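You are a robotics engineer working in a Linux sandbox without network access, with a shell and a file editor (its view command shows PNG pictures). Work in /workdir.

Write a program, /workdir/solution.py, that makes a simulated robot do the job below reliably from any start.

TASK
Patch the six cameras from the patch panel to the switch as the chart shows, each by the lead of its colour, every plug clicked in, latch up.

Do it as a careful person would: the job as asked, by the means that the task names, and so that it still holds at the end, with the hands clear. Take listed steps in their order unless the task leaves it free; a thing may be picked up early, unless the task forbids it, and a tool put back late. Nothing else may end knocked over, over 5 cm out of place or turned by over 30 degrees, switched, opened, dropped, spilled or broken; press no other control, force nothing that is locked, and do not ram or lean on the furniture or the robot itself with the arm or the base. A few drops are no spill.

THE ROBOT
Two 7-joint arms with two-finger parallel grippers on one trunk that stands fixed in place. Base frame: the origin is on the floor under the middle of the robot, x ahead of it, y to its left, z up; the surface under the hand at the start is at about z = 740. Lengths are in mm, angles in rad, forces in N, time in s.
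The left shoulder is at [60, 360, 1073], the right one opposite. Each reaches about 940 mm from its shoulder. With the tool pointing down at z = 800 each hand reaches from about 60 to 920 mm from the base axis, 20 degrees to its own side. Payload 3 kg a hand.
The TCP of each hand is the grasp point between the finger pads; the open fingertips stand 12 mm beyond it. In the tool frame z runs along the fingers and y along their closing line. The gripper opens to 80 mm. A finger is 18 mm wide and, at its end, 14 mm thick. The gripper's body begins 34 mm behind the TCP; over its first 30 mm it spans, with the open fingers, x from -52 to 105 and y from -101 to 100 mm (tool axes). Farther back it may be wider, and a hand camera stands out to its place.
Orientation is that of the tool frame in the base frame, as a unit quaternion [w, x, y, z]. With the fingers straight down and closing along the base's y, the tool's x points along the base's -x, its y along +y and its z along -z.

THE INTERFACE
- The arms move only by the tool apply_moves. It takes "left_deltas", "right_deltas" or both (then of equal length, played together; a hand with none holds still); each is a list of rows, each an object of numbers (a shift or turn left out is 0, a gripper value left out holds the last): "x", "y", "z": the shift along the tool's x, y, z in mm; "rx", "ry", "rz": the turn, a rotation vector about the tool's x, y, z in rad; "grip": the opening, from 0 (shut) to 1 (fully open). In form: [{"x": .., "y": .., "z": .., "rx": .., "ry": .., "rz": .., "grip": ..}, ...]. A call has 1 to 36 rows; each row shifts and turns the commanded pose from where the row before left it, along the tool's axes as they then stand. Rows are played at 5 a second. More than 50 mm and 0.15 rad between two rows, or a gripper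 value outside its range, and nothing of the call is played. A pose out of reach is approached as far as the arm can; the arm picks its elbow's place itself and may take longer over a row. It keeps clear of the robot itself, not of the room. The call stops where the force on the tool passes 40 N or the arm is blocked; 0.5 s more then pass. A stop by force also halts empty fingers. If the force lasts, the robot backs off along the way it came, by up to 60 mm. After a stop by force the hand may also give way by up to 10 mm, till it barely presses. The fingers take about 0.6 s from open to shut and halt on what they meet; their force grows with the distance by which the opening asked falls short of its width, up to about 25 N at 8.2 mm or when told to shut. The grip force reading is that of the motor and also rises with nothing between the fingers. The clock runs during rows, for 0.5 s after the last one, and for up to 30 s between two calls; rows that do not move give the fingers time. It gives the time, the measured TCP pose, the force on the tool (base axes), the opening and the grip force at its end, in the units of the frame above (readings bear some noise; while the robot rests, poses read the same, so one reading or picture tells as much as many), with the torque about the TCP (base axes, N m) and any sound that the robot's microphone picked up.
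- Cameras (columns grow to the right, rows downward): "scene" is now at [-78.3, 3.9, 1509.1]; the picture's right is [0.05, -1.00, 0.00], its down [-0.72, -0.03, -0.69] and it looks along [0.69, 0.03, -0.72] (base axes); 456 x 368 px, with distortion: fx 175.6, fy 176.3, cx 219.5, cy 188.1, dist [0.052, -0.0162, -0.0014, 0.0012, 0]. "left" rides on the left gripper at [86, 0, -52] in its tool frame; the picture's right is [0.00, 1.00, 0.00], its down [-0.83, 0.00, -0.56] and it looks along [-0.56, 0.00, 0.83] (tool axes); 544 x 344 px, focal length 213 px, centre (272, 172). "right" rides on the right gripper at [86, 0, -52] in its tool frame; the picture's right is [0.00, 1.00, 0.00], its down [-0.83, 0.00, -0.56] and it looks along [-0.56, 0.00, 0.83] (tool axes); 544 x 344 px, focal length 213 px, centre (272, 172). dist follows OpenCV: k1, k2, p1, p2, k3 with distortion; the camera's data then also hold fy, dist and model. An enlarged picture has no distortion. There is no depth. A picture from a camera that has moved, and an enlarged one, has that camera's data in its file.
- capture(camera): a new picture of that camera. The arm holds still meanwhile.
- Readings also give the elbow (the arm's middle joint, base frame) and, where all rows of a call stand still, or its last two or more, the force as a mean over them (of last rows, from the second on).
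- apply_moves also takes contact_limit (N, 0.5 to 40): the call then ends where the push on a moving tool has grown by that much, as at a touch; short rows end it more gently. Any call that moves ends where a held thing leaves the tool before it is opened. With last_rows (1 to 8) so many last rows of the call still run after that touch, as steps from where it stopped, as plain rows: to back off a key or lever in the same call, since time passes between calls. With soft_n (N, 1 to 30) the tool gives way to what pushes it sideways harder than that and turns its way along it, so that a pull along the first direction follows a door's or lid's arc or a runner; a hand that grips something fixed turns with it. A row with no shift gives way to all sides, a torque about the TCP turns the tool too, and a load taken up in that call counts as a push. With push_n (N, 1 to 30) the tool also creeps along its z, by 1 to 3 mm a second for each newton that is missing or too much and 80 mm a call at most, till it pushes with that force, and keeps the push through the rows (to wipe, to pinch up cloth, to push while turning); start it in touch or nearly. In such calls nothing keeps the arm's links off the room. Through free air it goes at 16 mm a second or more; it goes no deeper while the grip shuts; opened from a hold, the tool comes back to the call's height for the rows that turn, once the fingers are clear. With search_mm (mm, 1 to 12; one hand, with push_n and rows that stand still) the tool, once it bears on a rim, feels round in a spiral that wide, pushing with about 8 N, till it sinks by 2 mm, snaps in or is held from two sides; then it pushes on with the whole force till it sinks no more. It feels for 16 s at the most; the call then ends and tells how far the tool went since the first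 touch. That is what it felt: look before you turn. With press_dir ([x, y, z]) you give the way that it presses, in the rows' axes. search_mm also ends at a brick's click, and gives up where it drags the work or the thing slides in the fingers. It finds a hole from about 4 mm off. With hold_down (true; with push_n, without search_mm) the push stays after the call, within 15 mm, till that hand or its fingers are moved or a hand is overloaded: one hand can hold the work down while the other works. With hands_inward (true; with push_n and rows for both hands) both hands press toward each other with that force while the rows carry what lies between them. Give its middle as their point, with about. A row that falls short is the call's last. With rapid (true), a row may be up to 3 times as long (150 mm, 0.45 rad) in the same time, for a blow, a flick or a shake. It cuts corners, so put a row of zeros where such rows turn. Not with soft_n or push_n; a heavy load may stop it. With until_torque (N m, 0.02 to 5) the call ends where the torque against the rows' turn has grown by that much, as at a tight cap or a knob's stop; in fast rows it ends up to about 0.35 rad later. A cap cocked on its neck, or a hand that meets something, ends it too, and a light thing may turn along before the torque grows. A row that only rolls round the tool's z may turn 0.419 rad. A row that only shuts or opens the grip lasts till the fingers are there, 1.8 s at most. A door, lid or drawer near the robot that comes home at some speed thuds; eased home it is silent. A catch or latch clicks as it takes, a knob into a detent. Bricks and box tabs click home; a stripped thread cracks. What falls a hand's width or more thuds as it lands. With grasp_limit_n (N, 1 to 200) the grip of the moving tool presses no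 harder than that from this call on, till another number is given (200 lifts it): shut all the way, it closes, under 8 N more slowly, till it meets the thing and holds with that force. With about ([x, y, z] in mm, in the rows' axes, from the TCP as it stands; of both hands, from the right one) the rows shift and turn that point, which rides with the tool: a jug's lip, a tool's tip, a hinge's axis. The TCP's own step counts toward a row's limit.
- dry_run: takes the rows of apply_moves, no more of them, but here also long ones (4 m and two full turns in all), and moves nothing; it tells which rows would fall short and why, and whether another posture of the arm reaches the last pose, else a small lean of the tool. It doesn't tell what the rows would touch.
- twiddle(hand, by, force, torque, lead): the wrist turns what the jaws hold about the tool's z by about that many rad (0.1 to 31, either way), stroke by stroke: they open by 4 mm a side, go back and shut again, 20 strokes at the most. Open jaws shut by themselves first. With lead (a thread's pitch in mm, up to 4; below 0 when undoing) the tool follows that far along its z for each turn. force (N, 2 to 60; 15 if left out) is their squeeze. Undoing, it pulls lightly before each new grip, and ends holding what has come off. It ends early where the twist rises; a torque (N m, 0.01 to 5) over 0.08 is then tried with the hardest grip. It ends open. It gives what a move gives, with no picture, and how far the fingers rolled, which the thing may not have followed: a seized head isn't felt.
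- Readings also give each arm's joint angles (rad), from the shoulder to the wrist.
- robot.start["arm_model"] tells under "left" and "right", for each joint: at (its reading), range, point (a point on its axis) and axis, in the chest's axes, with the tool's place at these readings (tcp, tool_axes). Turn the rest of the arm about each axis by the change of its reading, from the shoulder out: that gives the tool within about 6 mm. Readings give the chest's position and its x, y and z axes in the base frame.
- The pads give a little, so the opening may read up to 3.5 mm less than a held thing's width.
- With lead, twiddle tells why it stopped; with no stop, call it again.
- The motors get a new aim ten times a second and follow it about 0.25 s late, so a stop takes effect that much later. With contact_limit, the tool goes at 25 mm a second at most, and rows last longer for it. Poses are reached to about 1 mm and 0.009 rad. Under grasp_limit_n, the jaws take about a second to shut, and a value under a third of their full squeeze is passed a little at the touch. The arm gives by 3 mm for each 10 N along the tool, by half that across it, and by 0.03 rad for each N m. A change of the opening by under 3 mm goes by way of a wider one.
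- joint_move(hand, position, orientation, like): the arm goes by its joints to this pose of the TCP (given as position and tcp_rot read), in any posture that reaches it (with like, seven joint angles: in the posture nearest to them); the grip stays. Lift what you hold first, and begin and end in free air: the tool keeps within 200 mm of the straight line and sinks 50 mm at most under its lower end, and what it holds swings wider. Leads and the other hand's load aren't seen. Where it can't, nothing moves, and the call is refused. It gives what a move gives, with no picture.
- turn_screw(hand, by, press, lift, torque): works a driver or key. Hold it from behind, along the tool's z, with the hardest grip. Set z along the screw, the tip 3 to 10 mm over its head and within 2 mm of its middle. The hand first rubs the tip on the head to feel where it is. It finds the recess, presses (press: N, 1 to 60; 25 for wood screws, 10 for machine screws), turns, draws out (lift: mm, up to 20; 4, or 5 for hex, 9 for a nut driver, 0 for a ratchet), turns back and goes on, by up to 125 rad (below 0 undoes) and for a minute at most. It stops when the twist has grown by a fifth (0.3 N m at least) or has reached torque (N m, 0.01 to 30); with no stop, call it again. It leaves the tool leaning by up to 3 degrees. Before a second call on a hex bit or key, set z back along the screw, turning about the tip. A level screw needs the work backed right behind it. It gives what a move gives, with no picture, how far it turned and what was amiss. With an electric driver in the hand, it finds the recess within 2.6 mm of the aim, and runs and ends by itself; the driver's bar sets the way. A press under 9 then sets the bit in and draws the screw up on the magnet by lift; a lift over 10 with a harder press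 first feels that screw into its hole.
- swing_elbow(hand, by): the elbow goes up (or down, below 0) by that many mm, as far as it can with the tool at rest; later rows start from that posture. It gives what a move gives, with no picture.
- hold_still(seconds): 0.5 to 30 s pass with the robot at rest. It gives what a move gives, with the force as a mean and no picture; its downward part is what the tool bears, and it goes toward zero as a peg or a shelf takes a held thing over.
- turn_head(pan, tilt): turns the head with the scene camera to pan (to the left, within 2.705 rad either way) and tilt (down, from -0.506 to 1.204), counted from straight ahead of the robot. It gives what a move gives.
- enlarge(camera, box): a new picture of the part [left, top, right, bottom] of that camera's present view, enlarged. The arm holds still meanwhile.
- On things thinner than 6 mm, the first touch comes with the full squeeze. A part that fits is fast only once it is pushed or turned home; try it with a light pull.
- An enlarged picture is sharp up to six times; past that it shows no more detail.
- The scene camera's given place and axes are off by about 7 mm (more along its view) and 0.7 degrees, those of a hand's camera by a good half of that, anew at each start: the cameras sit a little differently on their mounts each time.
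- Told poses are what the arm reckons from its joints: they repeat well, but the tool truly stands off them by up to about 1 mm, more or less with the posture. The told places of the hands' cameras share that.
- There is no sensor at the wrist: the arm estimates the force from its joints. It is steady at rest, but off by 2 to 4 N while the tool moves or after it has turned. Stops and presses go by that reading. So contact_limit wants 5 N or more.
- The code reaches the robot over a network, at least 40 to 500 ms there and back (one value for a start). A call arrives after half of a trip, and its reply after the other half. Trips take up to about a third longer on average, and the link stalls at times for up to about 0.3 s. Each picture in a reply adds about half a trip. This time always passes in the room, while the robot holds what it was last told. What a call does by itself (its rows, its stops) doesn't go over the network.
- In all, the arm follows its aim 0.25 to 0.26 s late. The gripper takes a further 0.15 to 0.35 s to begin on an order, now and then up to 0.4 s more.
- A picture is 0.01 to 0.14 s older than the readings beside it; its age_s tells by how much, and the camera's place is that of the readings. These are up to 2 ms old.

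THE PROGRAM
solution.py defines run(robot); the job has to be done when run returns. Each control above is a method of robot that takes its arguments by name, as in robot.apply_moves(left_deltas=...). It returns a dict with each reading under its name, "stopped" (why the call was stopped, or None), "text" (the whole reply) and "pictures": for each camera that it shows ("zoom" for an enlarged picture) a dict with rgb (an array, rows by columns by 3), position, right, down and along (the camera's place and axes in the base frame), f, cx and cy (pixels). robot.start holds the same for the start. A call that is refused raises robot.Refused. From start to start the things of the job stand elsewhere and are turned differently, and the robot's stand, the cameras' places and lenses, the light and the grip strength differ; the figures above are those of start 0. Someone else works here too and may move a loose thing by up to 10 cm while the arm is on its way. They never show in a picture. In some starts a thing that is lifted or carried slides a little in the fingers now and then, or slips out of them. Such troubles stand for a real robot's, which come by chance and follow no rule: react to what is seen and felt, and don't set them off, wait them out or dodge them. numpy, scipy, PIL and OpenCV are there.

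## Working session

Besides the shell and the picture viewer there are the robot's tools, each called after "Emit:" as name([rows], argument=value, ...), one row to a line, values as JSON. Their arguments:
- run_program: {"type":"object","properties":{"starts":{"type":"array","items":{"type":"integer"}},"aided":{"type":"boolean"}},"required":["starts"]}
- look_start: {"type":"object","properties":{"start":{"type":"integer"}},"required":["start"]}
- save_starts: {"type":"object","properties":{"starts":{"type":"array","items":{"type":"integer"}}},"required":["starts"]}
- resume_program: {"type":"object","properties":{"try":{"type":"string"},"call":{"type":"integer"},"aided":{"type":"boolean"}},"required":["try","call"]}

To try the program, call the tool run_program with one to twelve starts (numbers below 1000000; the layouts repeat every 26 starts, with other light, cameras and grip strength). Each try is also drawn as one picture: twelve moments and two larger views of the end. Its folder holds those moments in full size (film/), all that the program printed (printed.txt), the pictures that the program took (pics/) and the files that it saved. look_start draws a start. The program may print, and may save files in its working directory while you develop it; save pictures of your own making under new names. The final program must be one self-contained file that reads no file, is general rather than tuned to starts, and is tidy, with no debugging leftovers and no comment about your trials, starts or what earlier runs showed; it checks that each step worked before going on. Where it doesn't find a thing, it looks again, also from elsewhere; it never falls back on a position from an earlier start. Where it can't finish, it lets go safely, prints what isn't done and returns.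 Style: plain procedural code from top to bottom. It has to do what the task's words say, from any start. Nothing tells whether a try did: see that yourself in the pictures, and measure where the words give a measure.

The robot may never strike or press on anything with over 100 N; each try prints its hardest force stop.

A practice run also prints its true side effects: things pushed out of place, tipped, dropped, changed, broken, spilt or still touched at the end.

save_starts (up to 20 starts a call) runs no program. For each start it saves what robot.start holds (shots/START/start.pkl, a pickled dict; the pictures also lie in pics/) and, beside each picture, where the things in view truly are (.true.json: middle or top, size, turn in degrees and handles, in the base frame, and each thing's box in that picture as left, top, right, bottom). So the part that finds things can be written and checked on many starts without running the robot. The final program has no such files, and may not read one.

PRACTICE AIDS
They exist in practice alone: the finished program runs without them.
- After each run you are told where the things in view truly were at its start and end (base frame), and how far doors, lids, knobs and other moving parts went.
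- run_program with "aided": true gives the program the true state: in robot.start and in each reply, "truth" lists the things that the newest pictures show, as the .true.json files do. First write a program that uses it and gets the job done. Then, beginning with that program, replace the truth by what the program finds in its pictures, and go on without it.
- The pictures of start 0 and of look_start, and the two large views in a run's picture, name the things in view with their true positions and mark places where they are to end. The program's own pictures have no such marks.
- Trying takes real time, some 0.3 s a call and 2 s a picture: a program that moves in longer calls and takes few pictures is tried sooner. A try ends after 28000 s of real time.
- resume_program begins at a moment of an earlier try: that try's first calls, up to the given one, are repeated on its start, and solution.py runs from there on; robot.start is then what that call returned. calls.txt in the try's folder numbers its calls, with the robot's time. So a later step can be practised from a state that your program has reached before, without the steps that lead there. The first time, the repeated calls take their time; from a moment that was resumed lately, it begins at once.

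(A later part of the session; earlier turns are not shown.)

```bash
cd /workdir; for s in 1 2 9; do echo == $s; grep -v '^    \(left\|right\) t' runs/015_start$s/log.txt | cut -c1-200 | sed -n '1,200p' | grep -v 'cal_' ; done
```

```text
== 1
cabinet 0.69 [750.  77. 750.   0.]
calibrated left [9, 10, 8, 7] [744.82, 81.43, 748.23, -0.71] [1.95, -2.24, 0.89, 0.33, 0.37, 0.13]
calibrated right [4, 12, 8, 8] [744.41, 81.64, 747.71, -0.6] [3.39, -3.65, -7.41, -0.35, 0.1, 0.19]
chart fits [ 99  99  99 100 100  99] [77 78 95 66 75 95] [100 100 100 100 100  99] [90 91 84 97 93 86] [ 7  2 12  3  5 30]
   kept k003_survey
SPREAD purple t 46.1
   kept k004_inspect_purple
  inspected purple [-238.4   53.1    5.8  -90.    -2.     0. ] fit 0.65 guess [-238.6   52.1  -90. ] TRUE err [ 2.3 -1.5  0.3] dyaw 0.4 tilt 0 h 10
  cable 13 [ 0  1  3  4  6  7  9 10 12 13 15 16] [-238.4   85.     5.2  -90. ]
SPREAD purple t 76.6
   kept k005_inspect_purple
  inspected purple [-196.1   53.4    4.6  -90.8   -3.     0. ] fit 0.66 guess [-195.7   53.6  -90. ] TRUE err [ 2.4 -1.1 -0.8] dyaw -0.4 tilt 0 h 10
  cable 13 [ 0  1  3  4  6  7  9 10 12 13 15 16] [-195.7   85.4    4.5  -90.8]
SPREAD white t 98.6
   kept k006_inspect_white
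  inspected white [-168.6   53.2    4.6  -89.2    0.     0. ] fit 0.57 guess [-167.6   53.6  -90. ] TRUE err [ 2.9 -1.6 -0.7] dyaw 1.2 tilt 0 h 10
  cable 13 [ 0  1  3  4  6  7  9 10 12 13 15 16] [-168.7   85.2    4.6  -92.2]
SPREAD white t 120.3
   kept k007_inspect_white
  inspected white [-126.7   53.5    4.6  -90.     0.     0. ] fit 0.56 guess [-124.7   58.1  -90. ] TRUE err [ 2.  -1.2 -0.2] dyaw 0.3 tilt 0 h 10
  cable 13 [ 0  1  3  4  6  7  9 10 12 13 15 16] [-126.7   85.5    4.6  -90. ]
   kept k008_survey
ROLL white 0
   kept k009_inspect_white
  inspected white [-335.4  133.8   -3.  -143.    -2.     0. ] fit 0.67 guess [-336.7  133.6 -140. ] TRUE err [ 2.6 -0.5 -0.4] dyaw -0.6 tilt -4 h 13
  cable 12 [ 0  1  3  4  6  7  9 10 14 25 40] [-309.9  153.1   -0.6 -143. ]
ROLL white 1
   kept k010_inspect_white
  inspected white [-329.2  126.2   -3.  -137.    -2.     0. ] fit 0.69 guess [-335.4  133.8 -143. ] TRUE err [ 2.9  0.2 -0.4] dyaw -0.6 tilt -4 h 13
  cable 12 [ 0  1  3  4  6  7  9 10 16 27 42] [-306.1  148.2   -0.6 -134. ]
ROLL white 2
   kept k011_inspect_white
  inspected white [-321.9  119.5   -1.9 -130.    -2.     0. ] fit 0.70 guess [-329.2  126.2 -137. ] TRUE err [ 3.2 -0.6  0.7] dyaw 0.4 tilt -4 h 13
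  cable 12 [ 0  1  3  4  6  7  9 10 12 13 15] [-301.4  144.     0.5 -130. ]
ROLL white 3
   kept k012_inspect_white
  inspected white [-335.2  131.7   -2.6 -140.    -1.  -180. ] fit 0.66 guess [-321.9  119.5 -130. ] TRUE err [3.2 0.5 0. ] dyaw 0.4 tilt -4 h 13
ROLL white 0
   kept k013_inspect_white
  inspected white [-201.5   86.7    5.  -115.5    0.     0. ] fit 0.49 guess [-200.2   89.1 -120. ] TRUE err [ 2.3 -1.2  0.2] dyaw 1.8 tilt 0 h 10
  cable 12 [ 0  1  3  4  6  7  9 10 12 13 15] [-187.4  115.4    5.  -118.5]
ROLL white 1
   kept k014_inspect_white
  inspected white [-192.    82.9    5.  -107.3    0.     0. ] fit 0.47 guess [-201.5   86.7 -115.5] TRUE err [-0.  -1.3  0.2] dyaw 0.0 tilt 0 h 10
   kept k015_inspect_white
  inspected white [-192.7   80.8    4.2 -107.    -1.     0. ] fit 0.49 guess [-201.5   86.7 -115.5] TRUE err [ 2.2 -1.3 -0.6] dyaw 0.3 tilt 0 h 10
  cable 12 [ 0  1  3  4  6  7  9 10 12 13 15] [-183.   111.3    4.7 -110. ]
ROLL white 2
   kept k016_inspect_white
  inspected white [-183.    79.4    4.6  -99.5    1.     0. ] fit 0.44 guess [-192.7   80.8 -107. ] TRUE err [ 0.6 -1.7 -0.1] dyaw -0.2 tilt 0 h 10
   kept k017_inspect_white
  inspected white [-183.2   77.6    4.2  -99.9    0.     0. ] fit 0.49 guess [-192.7   80.8 -107. ] TRUE err [ 2.5 -1.6 -0.5] dyaw -0.6 tilt 0 h 10
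  cable 12 [ 0  1  3  4  6  7  9 10 12 13 15] [-177.7  109.1    4.2  -99.9]
ROLL white 3
   kept k018_inspect_white
  inspected white [-203.1   83.3    5.8 -117.8    4.   -94. ] fit 0.47 guess [-183.2   77.6  -99.9] TRUE err [ 0.8 -1.8  1.3] dyaw -1.5 tilt 0 h 10
ROLL purple 0
   kept k019_inspect_purple
  inspected purple [-392.5  142.8   -2.6 -147.    -6.     0. ] fit 0.66 guess [-394.1  142.6 -150. ] TRUE err [ 1.1  0.9 -0.3] dyaw -0.6 tilt -1 h 11
  cable 13 [ 0  1  3  4  6  7  9 10 12 13 15 16] [-365.9  160.4   -1.4 -144. ]
ROLL purple 1
   kept k020_inspect_purple
  inspected purple [-388.3  137.    -2.3 -143.    -7.     0. ] fit 0.68 guess [-392.5  142.8 -147. ] TRUE err [1.8 0.4 0. ] dyaw 0.4 tilt -1 h 10
  cable 13 [ 0  1  3  4  6  7  9 10 12 13 15 16] [-362.9  156.1   -0.6 -143. ]
ROLL purple 2
   kept k021_inspect_purple
  inspected purple [-383.9  132.1   -3.4 -140.7   -4.     0. ] fit 0.67 guess [-388.3  137.  -143. ] TRUE err [ 0.9 -0.1 -0.9] dyaw -0.3 tilt -1 h 10
  cable 13 [ 0  1  3  4  6  7  9 10 12 13 15 16] [-359.2  152.3   -3.1 -140.7]
ROLL purple 3
   kept k022_inspect_purple
  inspected purple [-393.2  144.    -2.2 -147.    -5.     0. ] fit 0.66 guess [-383.9  132.1 -140.7] TRUE err [2.2 1.1 0.2] dyaw 0.4 tilt -1 h 10
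== 2
cabinet 0.73 [744.3  20.  747.    2. ]
calibrated left [9, 9, 8, 7] [745.53, 21.46, 748.54, 2.1] [0.65, 1.4, -0.21, -0.12, 0.16, 0.35]
calibrated right [10, 9, 8, 8] [745.22, 22.15, 747.96, 2.14] [0.88, -0.52, -4.37, 0.14, -0.06, -0.22]
chart fits [ 99 100  99  99  99  99] [76 79 96 65 76 95] [100 100 100 100 100  99] [89 91 85 96 92 86] [10  3 15  2  4 30]
   kept k003_survey
SPREAD purple t 58.5
   kept k004_inspect_purple
  inspected purple [-237.2   55.5    4.6  -90.    -2.     0. ] fit 0.65 guess [-235.7   53.6  -90. ] TRUE err [-1.2  1.2 -0.6] dyaw 0.1 tilt 0 h 10
  cable 13 [ 0  1  3  4  6  7  9 10 12 13 15 16] [-237.2   87.5    4.   -90. ]
SPREAD purple t 94.2
   kept k005_inspect_purple
  inspected purple [-195.5   55.7    4.3  -90.7   -4.    -2.9] fit 0.66 guess [-192.7   55.1  -90. ] TRUE err [-1.   0.9 -1. ] dyaw 0.4 tilt 0 h 10
  cable 13 [ 0  1  3  4  6  7  9 10 12 13 15 16] [-195.1   87.7    4.6  -90.7]
SPREAD white t 120.6
   kept k006_inspect_white
  inspected white [-167.1   54.6    4.2  -89.3    1.     0. ] fit 0.59 guess [-164.6   55.1  -90. ] TRUE err [ 0.7  1.7 -0.1] dyaw 0.8 tilt 0 h 10
  cable 11 [ 0  1  3  4  6  7  9 10 12 13] [-167.2   86.5    3.8  -92.3]
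SPREAD white t 151.3
   kept k007_inspect_white
  inspected white [-125.1   54.7    5.   -89.3    0.     0. ] fit 0.62 guess [-121.7   55.1  -90. ] TRUE err [0.  1.7 0.5] dyaw 0.8 tilt 0 h 10
  cable 11 [ 0  1  3  4  6  7  9 10 12 13] [-125.1   86.7    5.   -92.3]
   kept k008_survey
ROLL white 0
   kept k009_inspect_white
  inspected white [-333.3  134.    -2.7 -142.3    0.  -180. ] fit 0.65 guess [-333.7  133.6 -140. ] TRUE err [-1.4  1.2  0.9] dyaw -0.2 tilt -4 h 13
  cable 11 [ 0  1  3  4  6  7  9 10 12 13] [-308.   153.6   -1.2 -142.3]
ROLL white 1
   kept k010_inspect_white
  inspected white [-338.9  137.5   -3.8 -145.3   -2.     0. ] fit 0.69 guess [-333.3  134.  -142.3] TRUE err [ 0.4  0.5 -0.4] dyaw 0.8 tilt -4 h 13
   kept k011_inspect_white
  inspected white [-336.8  137.8   -3.  -146.2    0.  -180. ] fit 0.64 guess [-333.3  134.  -142.3] TRUE err [-1.6  1.4  0.5] dyaw -0.1 tilt -4 h 13
  cable 11 [ 0  1  3  4  6  7  9 10 12 13] [-310.2  155.6   -1.5 -146.2]
ROLL white 2
   kept k012_inspect_white
  inspected white [-341.6  141.1   -3.4 -148.5    0.     0. ] fit 0.71 guess [-336.8  137.8 -146.2] TRUE err [0.5 0.8 0.2] dyaw 0.6 tilt -4 h 13
   kept k013_inspect_white
  inspected white [-338.9  142.    -2.6 -148.5    0.     0. ] fit 0.65 guess [-336.8  137.8 -146.2] TRUE err [-2.3  1.5  0.9] dyaw 0.6 tilt -4 h 13
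  cable 11 [ 0  1  3  4  6  7  9 10 12 13] [-311.6  158.7   -1.1 -148.5]
ROLL white 3
   kept k014_inspect_white
  inspected white [-329.5  124.7   -2.6 -135.5    0.  -180. ] fit 0.64 guess [-338.9  142.  -148.5] TRUE err [-0.6  1.3  0.9] dyaw 0.6 tilt -4 h 13
ROLL white 0
   kept k015_inspect_white
  inspected white [-199.6   87.9    4.2 -118.5    0.     0. ] fit 0.49 guess [-198.7   89.1 -120. ] TRUE err [-0.5  1.3 -0.2] dyaw 0.6 tilt 0 h 10
  cable 11 [ 0  1  3  4  6  7  9 10 12 13] [-184.3  116.     4.2 -118.5]
ROLL white 1
   kept k016_inspect_white
  inspected white [-208.8   92.2    4.2 -124.6    1.     0. ] fit 0.45 guess [-199.6   87.9 -118.5] TRUE err [ 0.5  1.1 -0.1] dyaw 1.5 tilt 0 h 10
   kept k017_inspect_white
  inspected white [-207.7   92.2    4.6 -126.     0.     0. ] fit 0.50 guess [-199.6   87.9 -118.5] TRUE err [-0.2  1.9  0.2] dyaw 0.1 tilt 0 h 10
  cable 11 [ 0  1  3  4  6  7  9 10 12 13] [-189.1  118.3    4.6 -123. ]
ROLL white 2
   kept k018_inspect_white
  inspected white [-216.    96.2    3.9 -129.     1.     0. ] fit 0.42 guess [-207.7   92.2 -126. ] TRUE err [ 0.   0.1 -0.5] dyaw 1.1 tilt 0 h 10
   kept k019_inspect_white
  inspected white [-215.1   96.     4.6 -129.2    0.     0. ] fit 0.47 guess [-207.7   92.2 -126. ] TRUE err [-0.4  0.9  0.2] dyaw 0.9 tilt 0 h 10
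  cable 11 [ 0  1  3  4  6  7  9 10 12 13] [-194.9  120.8    4.6 -129.2]
ROLL white 3
   kept k020_inspect_white
  inspected white [-195.    83.1    4.2 -287.2    2.  -180. ] fit 0.25 guess [-215.1   96.  -129.2] TRUE err [ 8.4 -1.4 -0.1] dyaw -179.1 tilt 0 h 10
ROLL purple 0
   kept k021_inspect_purple
  inspected purple [-387.6  151.1   -3.  -147.8   -6.1    0. ] fit 0.69 guess [-388.1  150.2 -150. ] TRUE err [-1.5  0.2 -0.4] dyaw 0.4 tilt -1 h 11
  cable 13 [ 0  1  3  4  6  7  9 10 12 13 15 16] [-360.7  168.1   -1.7 -147.8]
ROLL purple 1
   kept k022_inspect_purple
  inspected purple [-391.8  159.6   -3.4 -154.4   -6.9   -2.9] fit 0.69 guess [-387.6  151.1 -147.8] TRUE err [-0.7 -0.  -0.8] dyaw -1.3 tilt -2 h 11
  cable 13 [ 0  1  3  4  6  7  9 10 12 13 15 16] [-363.3  173.6   -1.7 -151.4]
ROLL purple 2
   kept k023_inspect_purple
  inspected purple [-394.2  167.    -3.  -158.2   -6.     0. ] fit 0.68 guess [-391.8  159.6 -154.4] TRUE err [-1.2 -0.5 -0.4] dyaw -0.1 tilt -2 h 11
  cable 13 [ 0  1  3  4  6  7  9 10 12 13 15 16] [-364.6  178.9   -1.8 -158.2]
ROLL purple 3
   kept k024_inspect_purple
  inspected purple [-385.9  148.4   -3.8 -146.3   -7.9    6. ] fit 0.71 guess [-394.2  167.  -158.2] TRUE err [-0.9  0.7 -1.3] dyaw 1.9 tilt -1 h 11
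== 9
cabinet 0.62 [ 745. -133.  744.    0.]
calibrated left [8, 10, 8, 8] [740.35, -138.08, 747.14, -0.72] [-5.14, 0.25, -4.79, 0.03, -0.05, -0.04]
calibrated right [9, 9, 8, 8] [740.31, -138.21, 747.23, -0.94] [0.54, 2.23, 0.75, -0.38, -0.16, 0.17]
chart fits [ 99 100  99  99  99  99] [76 79 96 66 75 95] [100 100 100 100 100  99] [90 91 85 97 92 86] [10  2 17  2  4 26]
   kept k003_survey
SPREAD teal t 49.0
   kept k004_inspect_teal
  inspected teal [-239.9  -54.1    5.    90.    -4.     0. ] fit 0.71 guess [-240.2  -54.6   90. ] 
  cable 13 [ 0  1  3  4  6  7  9 10 12 13 15 16] [-240.2  -86.     5.3   87. ]
SPREAD teal t 80.6
   kept k005_inspect_teal
  inspected teal [-197.7  -54.5    5.    90.7   -4.     0. ] fit 0.73 guess [-198.7  -56.    90. ] 
  cable 14 [ 0  1  3  4  6  7  9 10 12 13 15 16 18] [-197.3  -86.5    5.3   90.7]
SPREAD orange t 104.2
   kept k006_inspect_orange
  inspected orange [-169.8  -54.1    4.3   90.    -2.     0. ] fit 0.77 guess [-170.6  -56.    90. ] TRUE err [ 0.4  3.1 -1.7] dyaw 0.3 tilt 0 h 10
  cable 14 [ 0  1  3  4  6  7  9 10 12 13 15 16 18] [-169.8  -86.1    5.2   90. ]
SPREAD orange t 127.9
   kept k007_inspect_orange
  inspected orange [-127.8  -54.9    4.6   90.8    1.     0. ] fit 0.75 guess [-127.7  -54.6   90. ] TRUE err [ 0.5  3.4 -1.1] dyaw -0.2 tilt 0 h 10
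  cable 11 [ 0  1  3  4  6  7  9 10 12 13] [-127.4  -86.9    4.2   90.8]
   kept k008_survey
ROLL orange 0
   kept k009_inspect_orange
  inspected orange [-336.  -133.8   -3.4  142.3   -7.9    0. ] fit 0.87 guess [-338.2 -134.6  140. ] TRUE err [ 1.9  0.8 -1.7] dyaw -0.4 tilt -4 h 13
  cable 13 [ 0  1  3  4  6  7  9 10 13 22 37 53] [-310.9 -153.2   -1.3  142.3]
ROLL orange 1
   kept k010_inspect_orange
  inspected orange [-340.6 -139.3   -2.3  147.5   -6.     0. ] fit 0.86 guess [-336.  -133.8  142.3] TRUE err [ 2.9  0.8 -0.5] dyaw -0.2 tilt -4 h 13
  cable 12 [ 0  1  3  4  6  7  9 10 12 21 35] [-313.7 -156.4    0.4  147.5]
ROLL orange 2
   kept k011_inspect_orange
  inspected orange [-331.5 -129.4   -3.   137.8   -8.    -3.1] fit 0.87 guess [-340.6 -139.3  147.5] TRUE err [ 1.7  1.6 -1.3] dyaw -0.9 tilt -4 h 13
  cable 13 [ 0  1  3  4  6  7  9 10 15 27 42 57] [-308.  -150.8    0.6  137.8]
ROLL orange 3
   kept k012_inspect_orange
  inspected orange [-318.3 -114.9   -3.   126.5   -5.     6. ] fit 0.87 guess [-331.5 -129.4  137.8] TRUE err [ 2.1  1.5 -1.1] dyaw 0.8 tilt -4 h 13
ROLL orange 0
   kept k013_inspect_orange
  inspected orange [-202.9  -87.9    4.2  117.5    2.    -2.9] fit 0.71 guess [-203.1  -87.1  110. ] TRUE err [ 1.   3.5 -1.4] dyaw 0.6 tilt 0 h 10
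  cable 11 [ 0  1  3  4  6  7  9 10 12 13] [-188.2 -116.3    3.3  117.5]
ROLL orange 1
   kept k014_inspect_orange
  inspected orange [-207.   -91.4    4.2  122.2   -1.     2.9] fit 0.73 guess [-202.9  -87.9  117.5] TRUE err [-0.5  1.5 -1.6] dyaw 0.3 tilt 0 h 10
   kept k015_inspect_orange
  inspected orange [-208.9  -90.4    4.2  121.5   -1.     0. ] fit 0.72 guess [-202.9  -87.9  117.5] TRUE err [ 1.3  2.5 -1.6] dyaw -0.4 tilt 0 h 10
  cable 11 [ 0  1  3  4  6  7  9 10 12 13] [-192.2 -117.6    4.7  121.5]
ROLL orange 2
   kept k016_inspect_orange
  inspected orange [-213.7  -94.9    4.2  125.5   -2.     0. ] fit 0.73 guess [-208.9  -90.4  121.5] TRUE err [ 0.5  1.9 -1.6] dyaw -0.4 tilt 0 h 10
   kept k017_inspect_orange
  inspected orange [-215.8  -94.     4.6  126.     0.     0. ] fit 0.73 guess [-208.9  -90.4  121.5] TRUE err [ 2.4  3.2 -1.1] dyaw 0.1 tilt 0 h 10
  cable 11 [ 0  1  3  4  6  7  9 10 12 13] [-197.  -119.9    4.6  126. ]
ROLL orange 3
   kept k018_inspect_orange
  inspected orange [-196.9  -81.6    5.   107.     2.     2.9] fit 0.73 guess [-215.8  -94.   126. ] TRUE err [ 0.8  3.8 -0.7] dyaw 0.1 tilt -1 h 10
ROLL teal 0
   kept k019_inspect_teal
  inspected teal [-390.3 -146.2   -3.7  145.4   -6.     0. ] fit 0.72 guess [-394.1 -148.2  150. ] 
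  cable 13 [ 0  1  3  4  6  7  9 10 12 13 15 16] [-364.1 -164.2   -2.5  145.4]
ROLL teal 1
   kept k020_inspect_teal
  inspected teal [-396.2 -154.4   -2.6  151.4   -7.     0. ] fit 0.73 guess [-390.3 -146.2  145.4] 
  cable 13 [ 0  1  3  4  6  7  9 10 12 13 15 16] [-368.3 -169.6   -1.   151.4]
ROLL teal 2
   kept k021_inspect_teal
  inspected teal [-399.5 -163.3   -3.4  155.2   -6.     0. ] fit 0.70 guess [-396.2 -154.4  151.4] 
  cable 13 [ 0  1  3  4  6  7  9 10 12 13 15 16] [-370.6 -176.7   -2.1  155.2]
ROLL teal 3
   kept k022_inspect_teal
  inspected teal [-392.7 -148.1   -3.4  146.9   -5.    -2.9] fit 0.74 guess [-399.5 -163.3  155.2] 
```

```bash
cd /workdir/dev; cat sv.py seg.py troubles.py t16.py util.py; cat src/40_cabinet.py src/50_chart.py
```

```text
# sv.py cols scale run_start:k[,k..] ...   shows kept pictures (p suffix: painted map)
import sys,glob
sys.path.insert(0,'/workdir/dev')
from util import *
cols,sc=int(sys.argv[1]),float(sys.argv[2]); ims=[]
for a in sys.argv[3:]:
    r,ks=a.split(':'); d='/workdir/runs/'+r.replace('_','_start')
    if ks[0]=='S':
        fs=sorted(glob.glob(d+'/k*survey.pkl')); ks=','.join(f.split('/k')[-1].split('_')[0] for f in eval('fs[%s]'%ks[1:].replace(';',':')))
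    for k in ks.split(','):
        f,=glob.glob(d+'/k%03d_*.pkl'%int(k.rstrip('p'))); t=pickle.load(open(f,'rb'))
        c=t[0][0] if isinstance(t[0],list) else t[0]
        for im in [c['rgb']]+([paint(with_maps(c,t[1]))] if 'p' in k else []):
            if 'survey' in f: im=sample(c,im,grid(0*X,-Y,-X,np.arange(-340,340,1.25),np.arange(-10,470,1.4)))
            im=cv2.resize(im,None,fx=sc,fy=sc,interpolation=cv2.INTER_AREA); cv2.putText(im,r+':'+k,(3,12),0,.45,(255,255,0),1); ims.append(im)
show(ims,cols)
import sys,re,glob
d,=glob.glob('/workdir/runs/%s'%sys.argv[1].replace('_','_start')); a,b=map(float,sys.argv[2:4]); t=0; opt=sys.argv[4] if len(sys.argv)>4 else ''
for l in open(d+'/log.txt'):
    m=re.match(r'    (\w+) t ([\d.]+) aim (\[.*?\]) err (\[.*?\]) F (\[.*?\]) w (\S+) el (\[.*?\]) q (\[.*?\]) (.*)',l)
    if m: t=float(m[2])
    if not a<=t<=b: continue
    if m:
        if 's' in opt: continue
        num=lambda s:[float(v) for v in re.findall(r'-?[\d.]+',s)]
        I=lambda s:' '.join('%.0f'%v for v in num(s))
        e=m[9].replace('out of reach, approached as far as the arm can','OOR').replace('(1 is at the shoulder)','').replace('the force on the tool ','').replace('tool went since the first touch','').replace('; the commanded pose','|')
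        l=' '.join([' ',m[1][0],m[2],'['+I(m[3])+']','err['+I(m[4])+']' if max(map(abs,num(m[4])))>2 else '','F['+I(m[5])+']' if 'f' in opt else '','w',m[6],m[8] if 'q' in opt else '',e[:110]])
    elif 'kept' in l and 'k' not in opt: continue
    print(re.sub(' +',' ',l.rstrip())[:210])
import sys,re,glob
for d in sorted(glob.glob('/workdir/runs/%s*'%sys.argv[1])):
    print('==',d[14:]); last=-99; n=0; ctx=''
    for l in open(d+'/log.txt'):
        if l[:5] in('PATCH','SPREA','CHECK'): ctx=l.split(' t ')[0].strip()
        m=re.match(r'    (\w+) t ([\d.]+) aim (\[.*?\]) err (\[.*?\]) F (\[.*?\]) w (\S+) el (\[.*?\]) q (\[.*?\]) (.+)',l)
        if not m: continue
        e=m[9]
        if not ('reach' in e or 'stopped' in e) or 'it sank' in e or ('contact' in e or 'touch' in e) and 'all' not in sys.argv: continue
        t=float(m[2])
        if t-last>25 and n<int(sys.argv[2]):
            e=e.replace('out of reach, approached as far as the arm can','OOR').replace('(1 is at the shoulder)','')
            print(re.sub(' +',' ',' '.join([ctx,m[1],m[2],m[3],'err',m[4],'w',m[6],'q',m[8],e[:125]]))); n+=1
        last=t
from util import *
import glob,sys,collections
from multiprocessing import Pool
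def one(f):
    col=f.split('_')[-1][:-4]
    cams,grey,fr,truth,guess=pickle.load(open(f,'rb'))
    if np.linalg.norm(cams[0]['eye']-cams[1]['eye'])<60: return
    true=None
    for t in truth:
        if col+' patch plug' not in t['name']: continue
        p=into_frame(fr,np.array(t['centre']),np.eye(3))[0]; h=t['yaw']+90-fr[3]; p=p-3.5*ahead(h)
        if np.linalg.norm(p[:2]-guess[:2])<14 and p[2]<30: true=np.r_[p,h,t['tilt']-90]
    if true is None: return
    cams=[with_maps(c,grey) for c in cams]
    plug,fit=fit_plug(cams,col,guess); rev=abs(wrapped(np.degrees(np.arctan2(*cams[0]['axes'][1::-1,2]))-true[3]))>90
    r=plug+[0,0,0,180,0,0]; back=np.r_[ahead(plug[3]),0,0,0]
    return (col,int(ground_at(true)),bool(rev)),f[23:],[fit,fit_plug(cams,col,r-35*back)[1],plug[2]-true[2],wrapped(plug[3]-true[3]),plug[4]-true[4],plug[5]]
R=collections.defaultdict(list); cv2.setNumThreads(1)
for r in Pool(2).map(one,sorted(glob.glob('/workdir/runs/%s*/k*inspect_*.pkl'%sys.argv[1]))):
    if r:
        R[r[0]].append(r[2])
        if abs(r[2][5])>20 or r[2][0]<.4: print(r[1],r[0],np.round(r[2],2).tolist())
for k in sorted(R):
    v=np.array(R[k])*[100,100,1,1,1,1]; print(k,len(v),*['%s %.0f..%.0f'%(n,a,b) for n,a,b in zip('fit false z yaw rise roll'.split(),v.min(0),v.max(0))])
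import sol; from sol import *
sol.log=print
K=json.load(open('/workdir/dev/kits.json'))
def kit(s): k=K[str(s%26)]; return np.array([k[0]+2.3,k[1]-.2,748,k[2]])
def load(f):
    p=json.load(open(f[:-4]+'.json')); p={k:np.array(v) if isinstance(v,list) else v for k,v in p.items()}
    p['rgb']=np.ascontiguousarray(cv2.imread(f)[...,::-1]); return p
RGB=dict(orange=(255,140,0),red=(255,0,0),pink=(255,130,200),purple=(140,0,255),teal=(0,220,200),white=(255,255,255))
def paint(c): return np.clip(sum(m[...,None]*RGB[k] for k,m in c['maps'].items()),0,255).astype(np.uint8)
def show(ims,cols,name='m3'):
    h=max(i.shape[0] for i in ims); w=max(i.shape[1] for i in ims)
    ims=[cv2.copyMakeBorder(np.ascontiguousarray(i),0,h-i.shape[0],0,w-i.shape[1],0) for i in ims]
    while len(ims)%cols: ims.append(0*ims[0])
    cv2.imwrite(f'/workdir/pics/{name}.png',np.vstack([np.hstack(ims[i:i+cols]) for i in range(0,len(ims),cols)])[...,::-1])

# ---------------------------------------------------------------- the cabinet

def rim_template(resolution):
    across, up = np.meshgrid(np.arange(-10, 10.1, resolution), np.arange(-9, 9.1, resolution))
    return np.exp(-np.maximum(abs(across) - 7.15, abs(up) - 6) ** 2 / 1.3).astype(np.float32)


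def search_cabinet(picture, mat_height):
    """The frame in which the row of jacks fits the picture best, and how well, from 0 to 1."""
    best, template, columns = (0, None), rim_template(1), np.arange(-510., 511)
    for x, yaw in itertools.product(range(660, 880, 5), range(-8, 9, 2)):
        frame = np.array([x, 0, mat_height, yaw], float)
        face = face_view(placed(picture, frame, np.zeros(6)), columns, np.arange(-21., 22))
        match = cv2.matchTemplate(face, template, cv2.TM_CCOEFF_NORMED)
        fit = np.mean([match[:, 200 - y:801 - y] for y in JACKS], 0)
        row, column = np.unravel_index(fit.argmax(), fit.shape)
        if fit.max() > best[0]:
            best = fit.max(), frame + np.r_[ahead(yaw - 90) * (column - 300) - (row - 12) * Z, 0]
    return best


def find_rims(camera, reach):
    """The jacks that show within reach of where they are expected: their places and their pixels."""
    places, pixels = [], []
    for y in JACKS:
        place = np.array([0, y, RIM_Z])
        corners = project(camera, grid(place, Y, Z, np.array([-12, 12]), np.array([-11, 11])))
        if corners.min() < 0 or (corners > [543, 343]).any():
            continue
        face = face_view(camera, np.arange(-10 - reach, 10.1 + reach, .2) - y, np.arange(-9 - reach, 9.1 + reach, .2))
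        _, fit, _, spot = cv2.minMaxLoc(cv2.matchTemplate(face, rim_template(.2), cv2.TM_CCOEFF_NORMED))
        if fit > .7:
            places.append(place)
            pixels.append(project(camera, place - np.r_[0, np.array(spot) * .2 - reach]))
    return np.reshape(places, (-1, 3)), np.reshape(pixels, (-1, 2))


def find_pads(picture):
    """The pixels of the inner, lower corners of the two dark pads, which must stand against a plain wall."""
    grey = cv2.GaussianBlur(picture['rgb'].mean(2, dtype=np.float32), (0, 0), .8)
    dark = grey < (np.median(grey[150:250, 240:300]) + np.percentile(grey[150:267], 2)) / 2
    _, labels, boxes, _ = cv2.connectedComponentsWithStats(
        cv2.morphologyEx(np.uint8(dark), cv2.MORPH_OPEN, np.ones((7, 7))))
    first, second = (boxes[labels[195:235, column - 15:column + 15].max()] for column in (90, 454))
    return np.array([[first[0] + first[2], first[1]], second[:2]]) - .5


def fit_frame(guess, pads, sightings):
    """The cabinet's frame and the camera's mount that explain where the pads and the rims were seen."""
    def misfit(values):
        frame, mount, wobbles = values[:4], values[4:10], values[10:].reshape(-1, 6)
        parts = [mount / [3, 3, 3, .4, .4, .4], (wobbles / [.5, .5, .5, .1, .1, .1]).ravel(),
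                 (frame - guess) / [30, 30, 5, 5]]
        picture, places, pixels = pads
        parts.append((project(placed(picture, np.zeros(4), mount), places) - pixels).ravel())
        for (picture, places, pixels), wobble in zip(sightings, wobbles):
            parts.append((project(placed(picture, frame, mount + wobble), places) - pixels).ravel() / .4)
        return np.concatenate(parts)
    values = least_squares(misfit, np.r_[guess, np.zeros(6 + 6 * len(sightings))], loss='soft_l1', f_scale=2).x
    return values[:4], values[4:10]


# ---------------------------------------------------------------- the chart

def lettering(ink):
    """The writing in a patch (high values are ink), centred and brought to one size."""
    ink = cv2.morphologyEx(ink, cv2.MORPH_TOPHAT, np.ones((41, 15)))
    low, high = np.percentile(ink, [25, 97])
    ink = np.clip((ink - low) / max(high - low, 1) * 1.6 - .4, 0, 1).astype(np.float32)
    moments = cv2.moments(ink + 1e-6)
    column, row = moments['m10'] / moments['m00'], moments['m01'] / moments['m00']
    across, down = (np.sqrt(moments[name] / moments['m00']) for name in ('mu20', 'mu02'))
    across, down = (across / 18 if across > down else down / 8), down / 8
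    to_patch = np.array([[across, 0, column - 40 * across], [0, down, row - 18 * down]])
    shape = cv2.warpAffine(ink, to_patch, (80, 36), flags=cv2.INTER_LINEAR | cv2.WARP_INVERSE_MAP)
    return cv2.GaussianBlur(shape, (0, 0), 1)


def alike(writing, other):
    """How well two pieces of writing agree once they are laid over each other, up to 1."""
    other = np.pad(other, ((3, 3), (8, 8)))
    return max(cv2.matchTemplate(other, cv2.resize(writing, (width, 36)), cv2.TM_CCOEFF_NORMED).max()
               for width in range(74, 87))


def label_of(camera, jack):
    """The writing over a jack: a dark name on the panel, a light number on the switch."""
    if jack < PANEL_JACKS:
        return lettering(-face_view(camera, np.arange(-11.5, 11.5, .2) - JACKS[jack], np.arange(-22, -13, .2)))
    return lettering(face_view(camera, np.arange(-7, 7, .2) - JACKS[jack], np.arange(-24, -10, .2)))


def chart_entry(camera, right_end):
    """A row of the chart: its name, the chroma of its colour patch against the paper, and its number."""
    name, patch, number = (
        sample(camera, camera['rgb'], grid(right_end, -Y, -CHART_UP, np.arange(*span, .4), np.arange(-half, half, .4)))
        for span, half in (((-198, -141), 14), ((-134, -49), 10), ((-38, -10), 14)))
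    tint = chroma(np.median(patch, (0, 1))) - chroma(np.median(number, (0, 1)))
    return lettering(-name.mean(2)), tint, lettering(-number.mean(2))


def match_chart(entries, labels):
    """The two jacks of each colour, and how well the worst piece of writing matched, up to 1."""
    names, tints, numbers = (np.array(column) for column in zip(*entries))
    name_fit = np.array([[alike(name, label) for label in labels[:PANEL_JACKS]] for name in names])
    number_fit = np.array([[alike(number, label) for label in labels[PANEL_JACKS:]] for number in numbers])
    rows, panel = linear_sum_assignment(-name_fit)
    _, switch = linear_sum_assignment(-number_fit)
    _, colours = linear_sum_assignment(abs(tints[:, None] - np.array(list(COLOURS.values()))) ** 2)
    chart = {list(COLOURS)[colour]: [int(first), int(PANEL_JACKS + second)]
             for colour, first, second in zip(colours, panel, switch)}
    log('chart fits', *[np.round(100 * v).astype(int) for v in (name_fit[rows, panel], np.sort(name_fit)[:, -2], number_fit[rows, switch], np.sort(number_fit)[:, -2], abs(tints - np.array(list(COLOURS.values()))[colours]))])  #dev
    return chart, min(name_fit[rows, panel].min(), number_fit[rows, switch].min())
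```

```bash
cd /workdir/dev; python3 sv.py 3 0.9 015_1:12,17,18 015_2:19,20,11; python3 seg.py 015_1 150 215 f | head -40
```

```text
 l 153.9 [-200 400 250 -0 0] F[2 -3 -4] w 69.5
 r 157.6 [-303 116 125 40 -0] F[0 0 -2] w 70.1
 r 159.3 [-348 170 125 40 -0] F[0 0 -1] w 70.1
 inspected white [-335.4 133.8 -3. -143. -2. 0. ] fit 0.67 guess [-336.7 133.6 -140. ] TRUE err [ 2.6 -0.5 -0.4] dyaw -0.6 tilt -4 h 13
 cable 12 [ 0 1 3 4 6 7 9 10 14 25 40] [-309.9 153.1 -0.6 -143. ]
 r 162.6 [-307 149 100 37 0] F[-0 0 -1] w 0.0
 r 164.1 [-307 149 37 37 0] F[-1 -0 -0] w 0.0
 r 166.1 [-307 149 15 37 -0] F[0 0 0] w 0.0
 r 167.8 [-307 149 15 37 -0] err[0 0 -6 -0 -0] F[0 1 2] w 0.0
 r 170.1 [-302 143 9 37 -0] F[-2 2 5] w 0.0
 r 171.7 [-302 144 100 37 -0] err[0 -1 -3 -0 -0] F[0 -0 -1] w 0.0
ROLL white 1
 r 173.0 [-302 115 125 37 0] F[0 1 -1] w 0.0
 r 174.7 [-345 171 125 37 0] F[-0 0 -0] w 0.0
 inspected white [-329.2 126.2 -3. -137. -2. 0. ] fit 0.69 guess [-335.4 133.8 -143. ] TRUE err [ 2.9 0.2 -0.4] dyaw -0.6 tilt -4 h 13
 cable 12 [ 0 1 3 4 6 7 9 10 16 27 42] [-306.1 148.2 -0.6 -134. ]
 r 177.5 [-302 145 100 46 0] F[-0 0 -0] w 0.0
 r 179.0 [-302 145 38 46 0] F[1 1 1] w 0.0
 r 181.1 [-302 145 15 46 0] F[-1 -1 1] w 0.0
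 r 182.7 [-302 145 15 46 -0] err[0 -0 -6 0 -0] F[-1 -0 1] w 0.0
 r 185.0 [-297 139 13 46 -0] err[0 1 -5 0 -0] F[-3 0 5] w 0.0
 r 186.6 [-297 140 100 46 -0] err[-0 -1 -6 -0 -0] F[-1 -0 -3] w 0.0
ROLL white 2
 r 187.7 [-297 139 100 46 -0] F[-0 0 -2] w 0.0
 r 189.0 [-294 111 125 43 -0] F[0 -0 -2] w 0.0
 r 190.7 [-342 162 125 43 -0] F[1 -1 -1] w 0.0
 inspected white [-321.9 119.5 -1.9 -130. -2. 0. ] fit 0.70 guess [-329.2 126.2 -137. ] TRUE err [ 3.2 -0.6 0.7] dyaw 0.4 tilt -4 h 13
 cable 12 [ 0 1 3 4 6 7 9 10 12 13 15] [-301.4 144. 0.5 -130. ]
 r 193.6 [-293 137 100 50 0] F[-1 -0 -1] w 0.0
 r 195.1 [-293 137 38 50 0] F[-1 -0 -1] w 0.0
 r 197.2 [-293 137 16 50 0] F[0 -0 0] w 0.0
 r 198.8 [-293 137 17 50 0] err[0 0 -7 -0 -0] F[1 0 1] w 0.0
 r 202.7 [-305 147 10 50 -0] F[3 -2 5] w 0.0
 r 204.3 [-304 148 100 50 0] err[-0 -0 -4 0 0] F[1 -1 -2] w 0.0
ROLL white 3
 r 205.8 [-286 108 125 50 -0] err[-1 -0 -2 -0 0] F[1 -1 -2] w 0.0
 r 207.6 [-339 154 125 50 -0] F[2 -0 -2] w 0.0
 inspected white [-335.2 131.7 -2.6 -140. -1. -180. ] fit 0.66 guess [-321.9 119.5 -130. ] TRUE err [3.2 0.5 0. ] dyaw 0.4 tilt -4 h 13
ROLL white 0
 r 212.8 [-200 -400 250 0 -0] F[-2 -0 0] w 0.0
```

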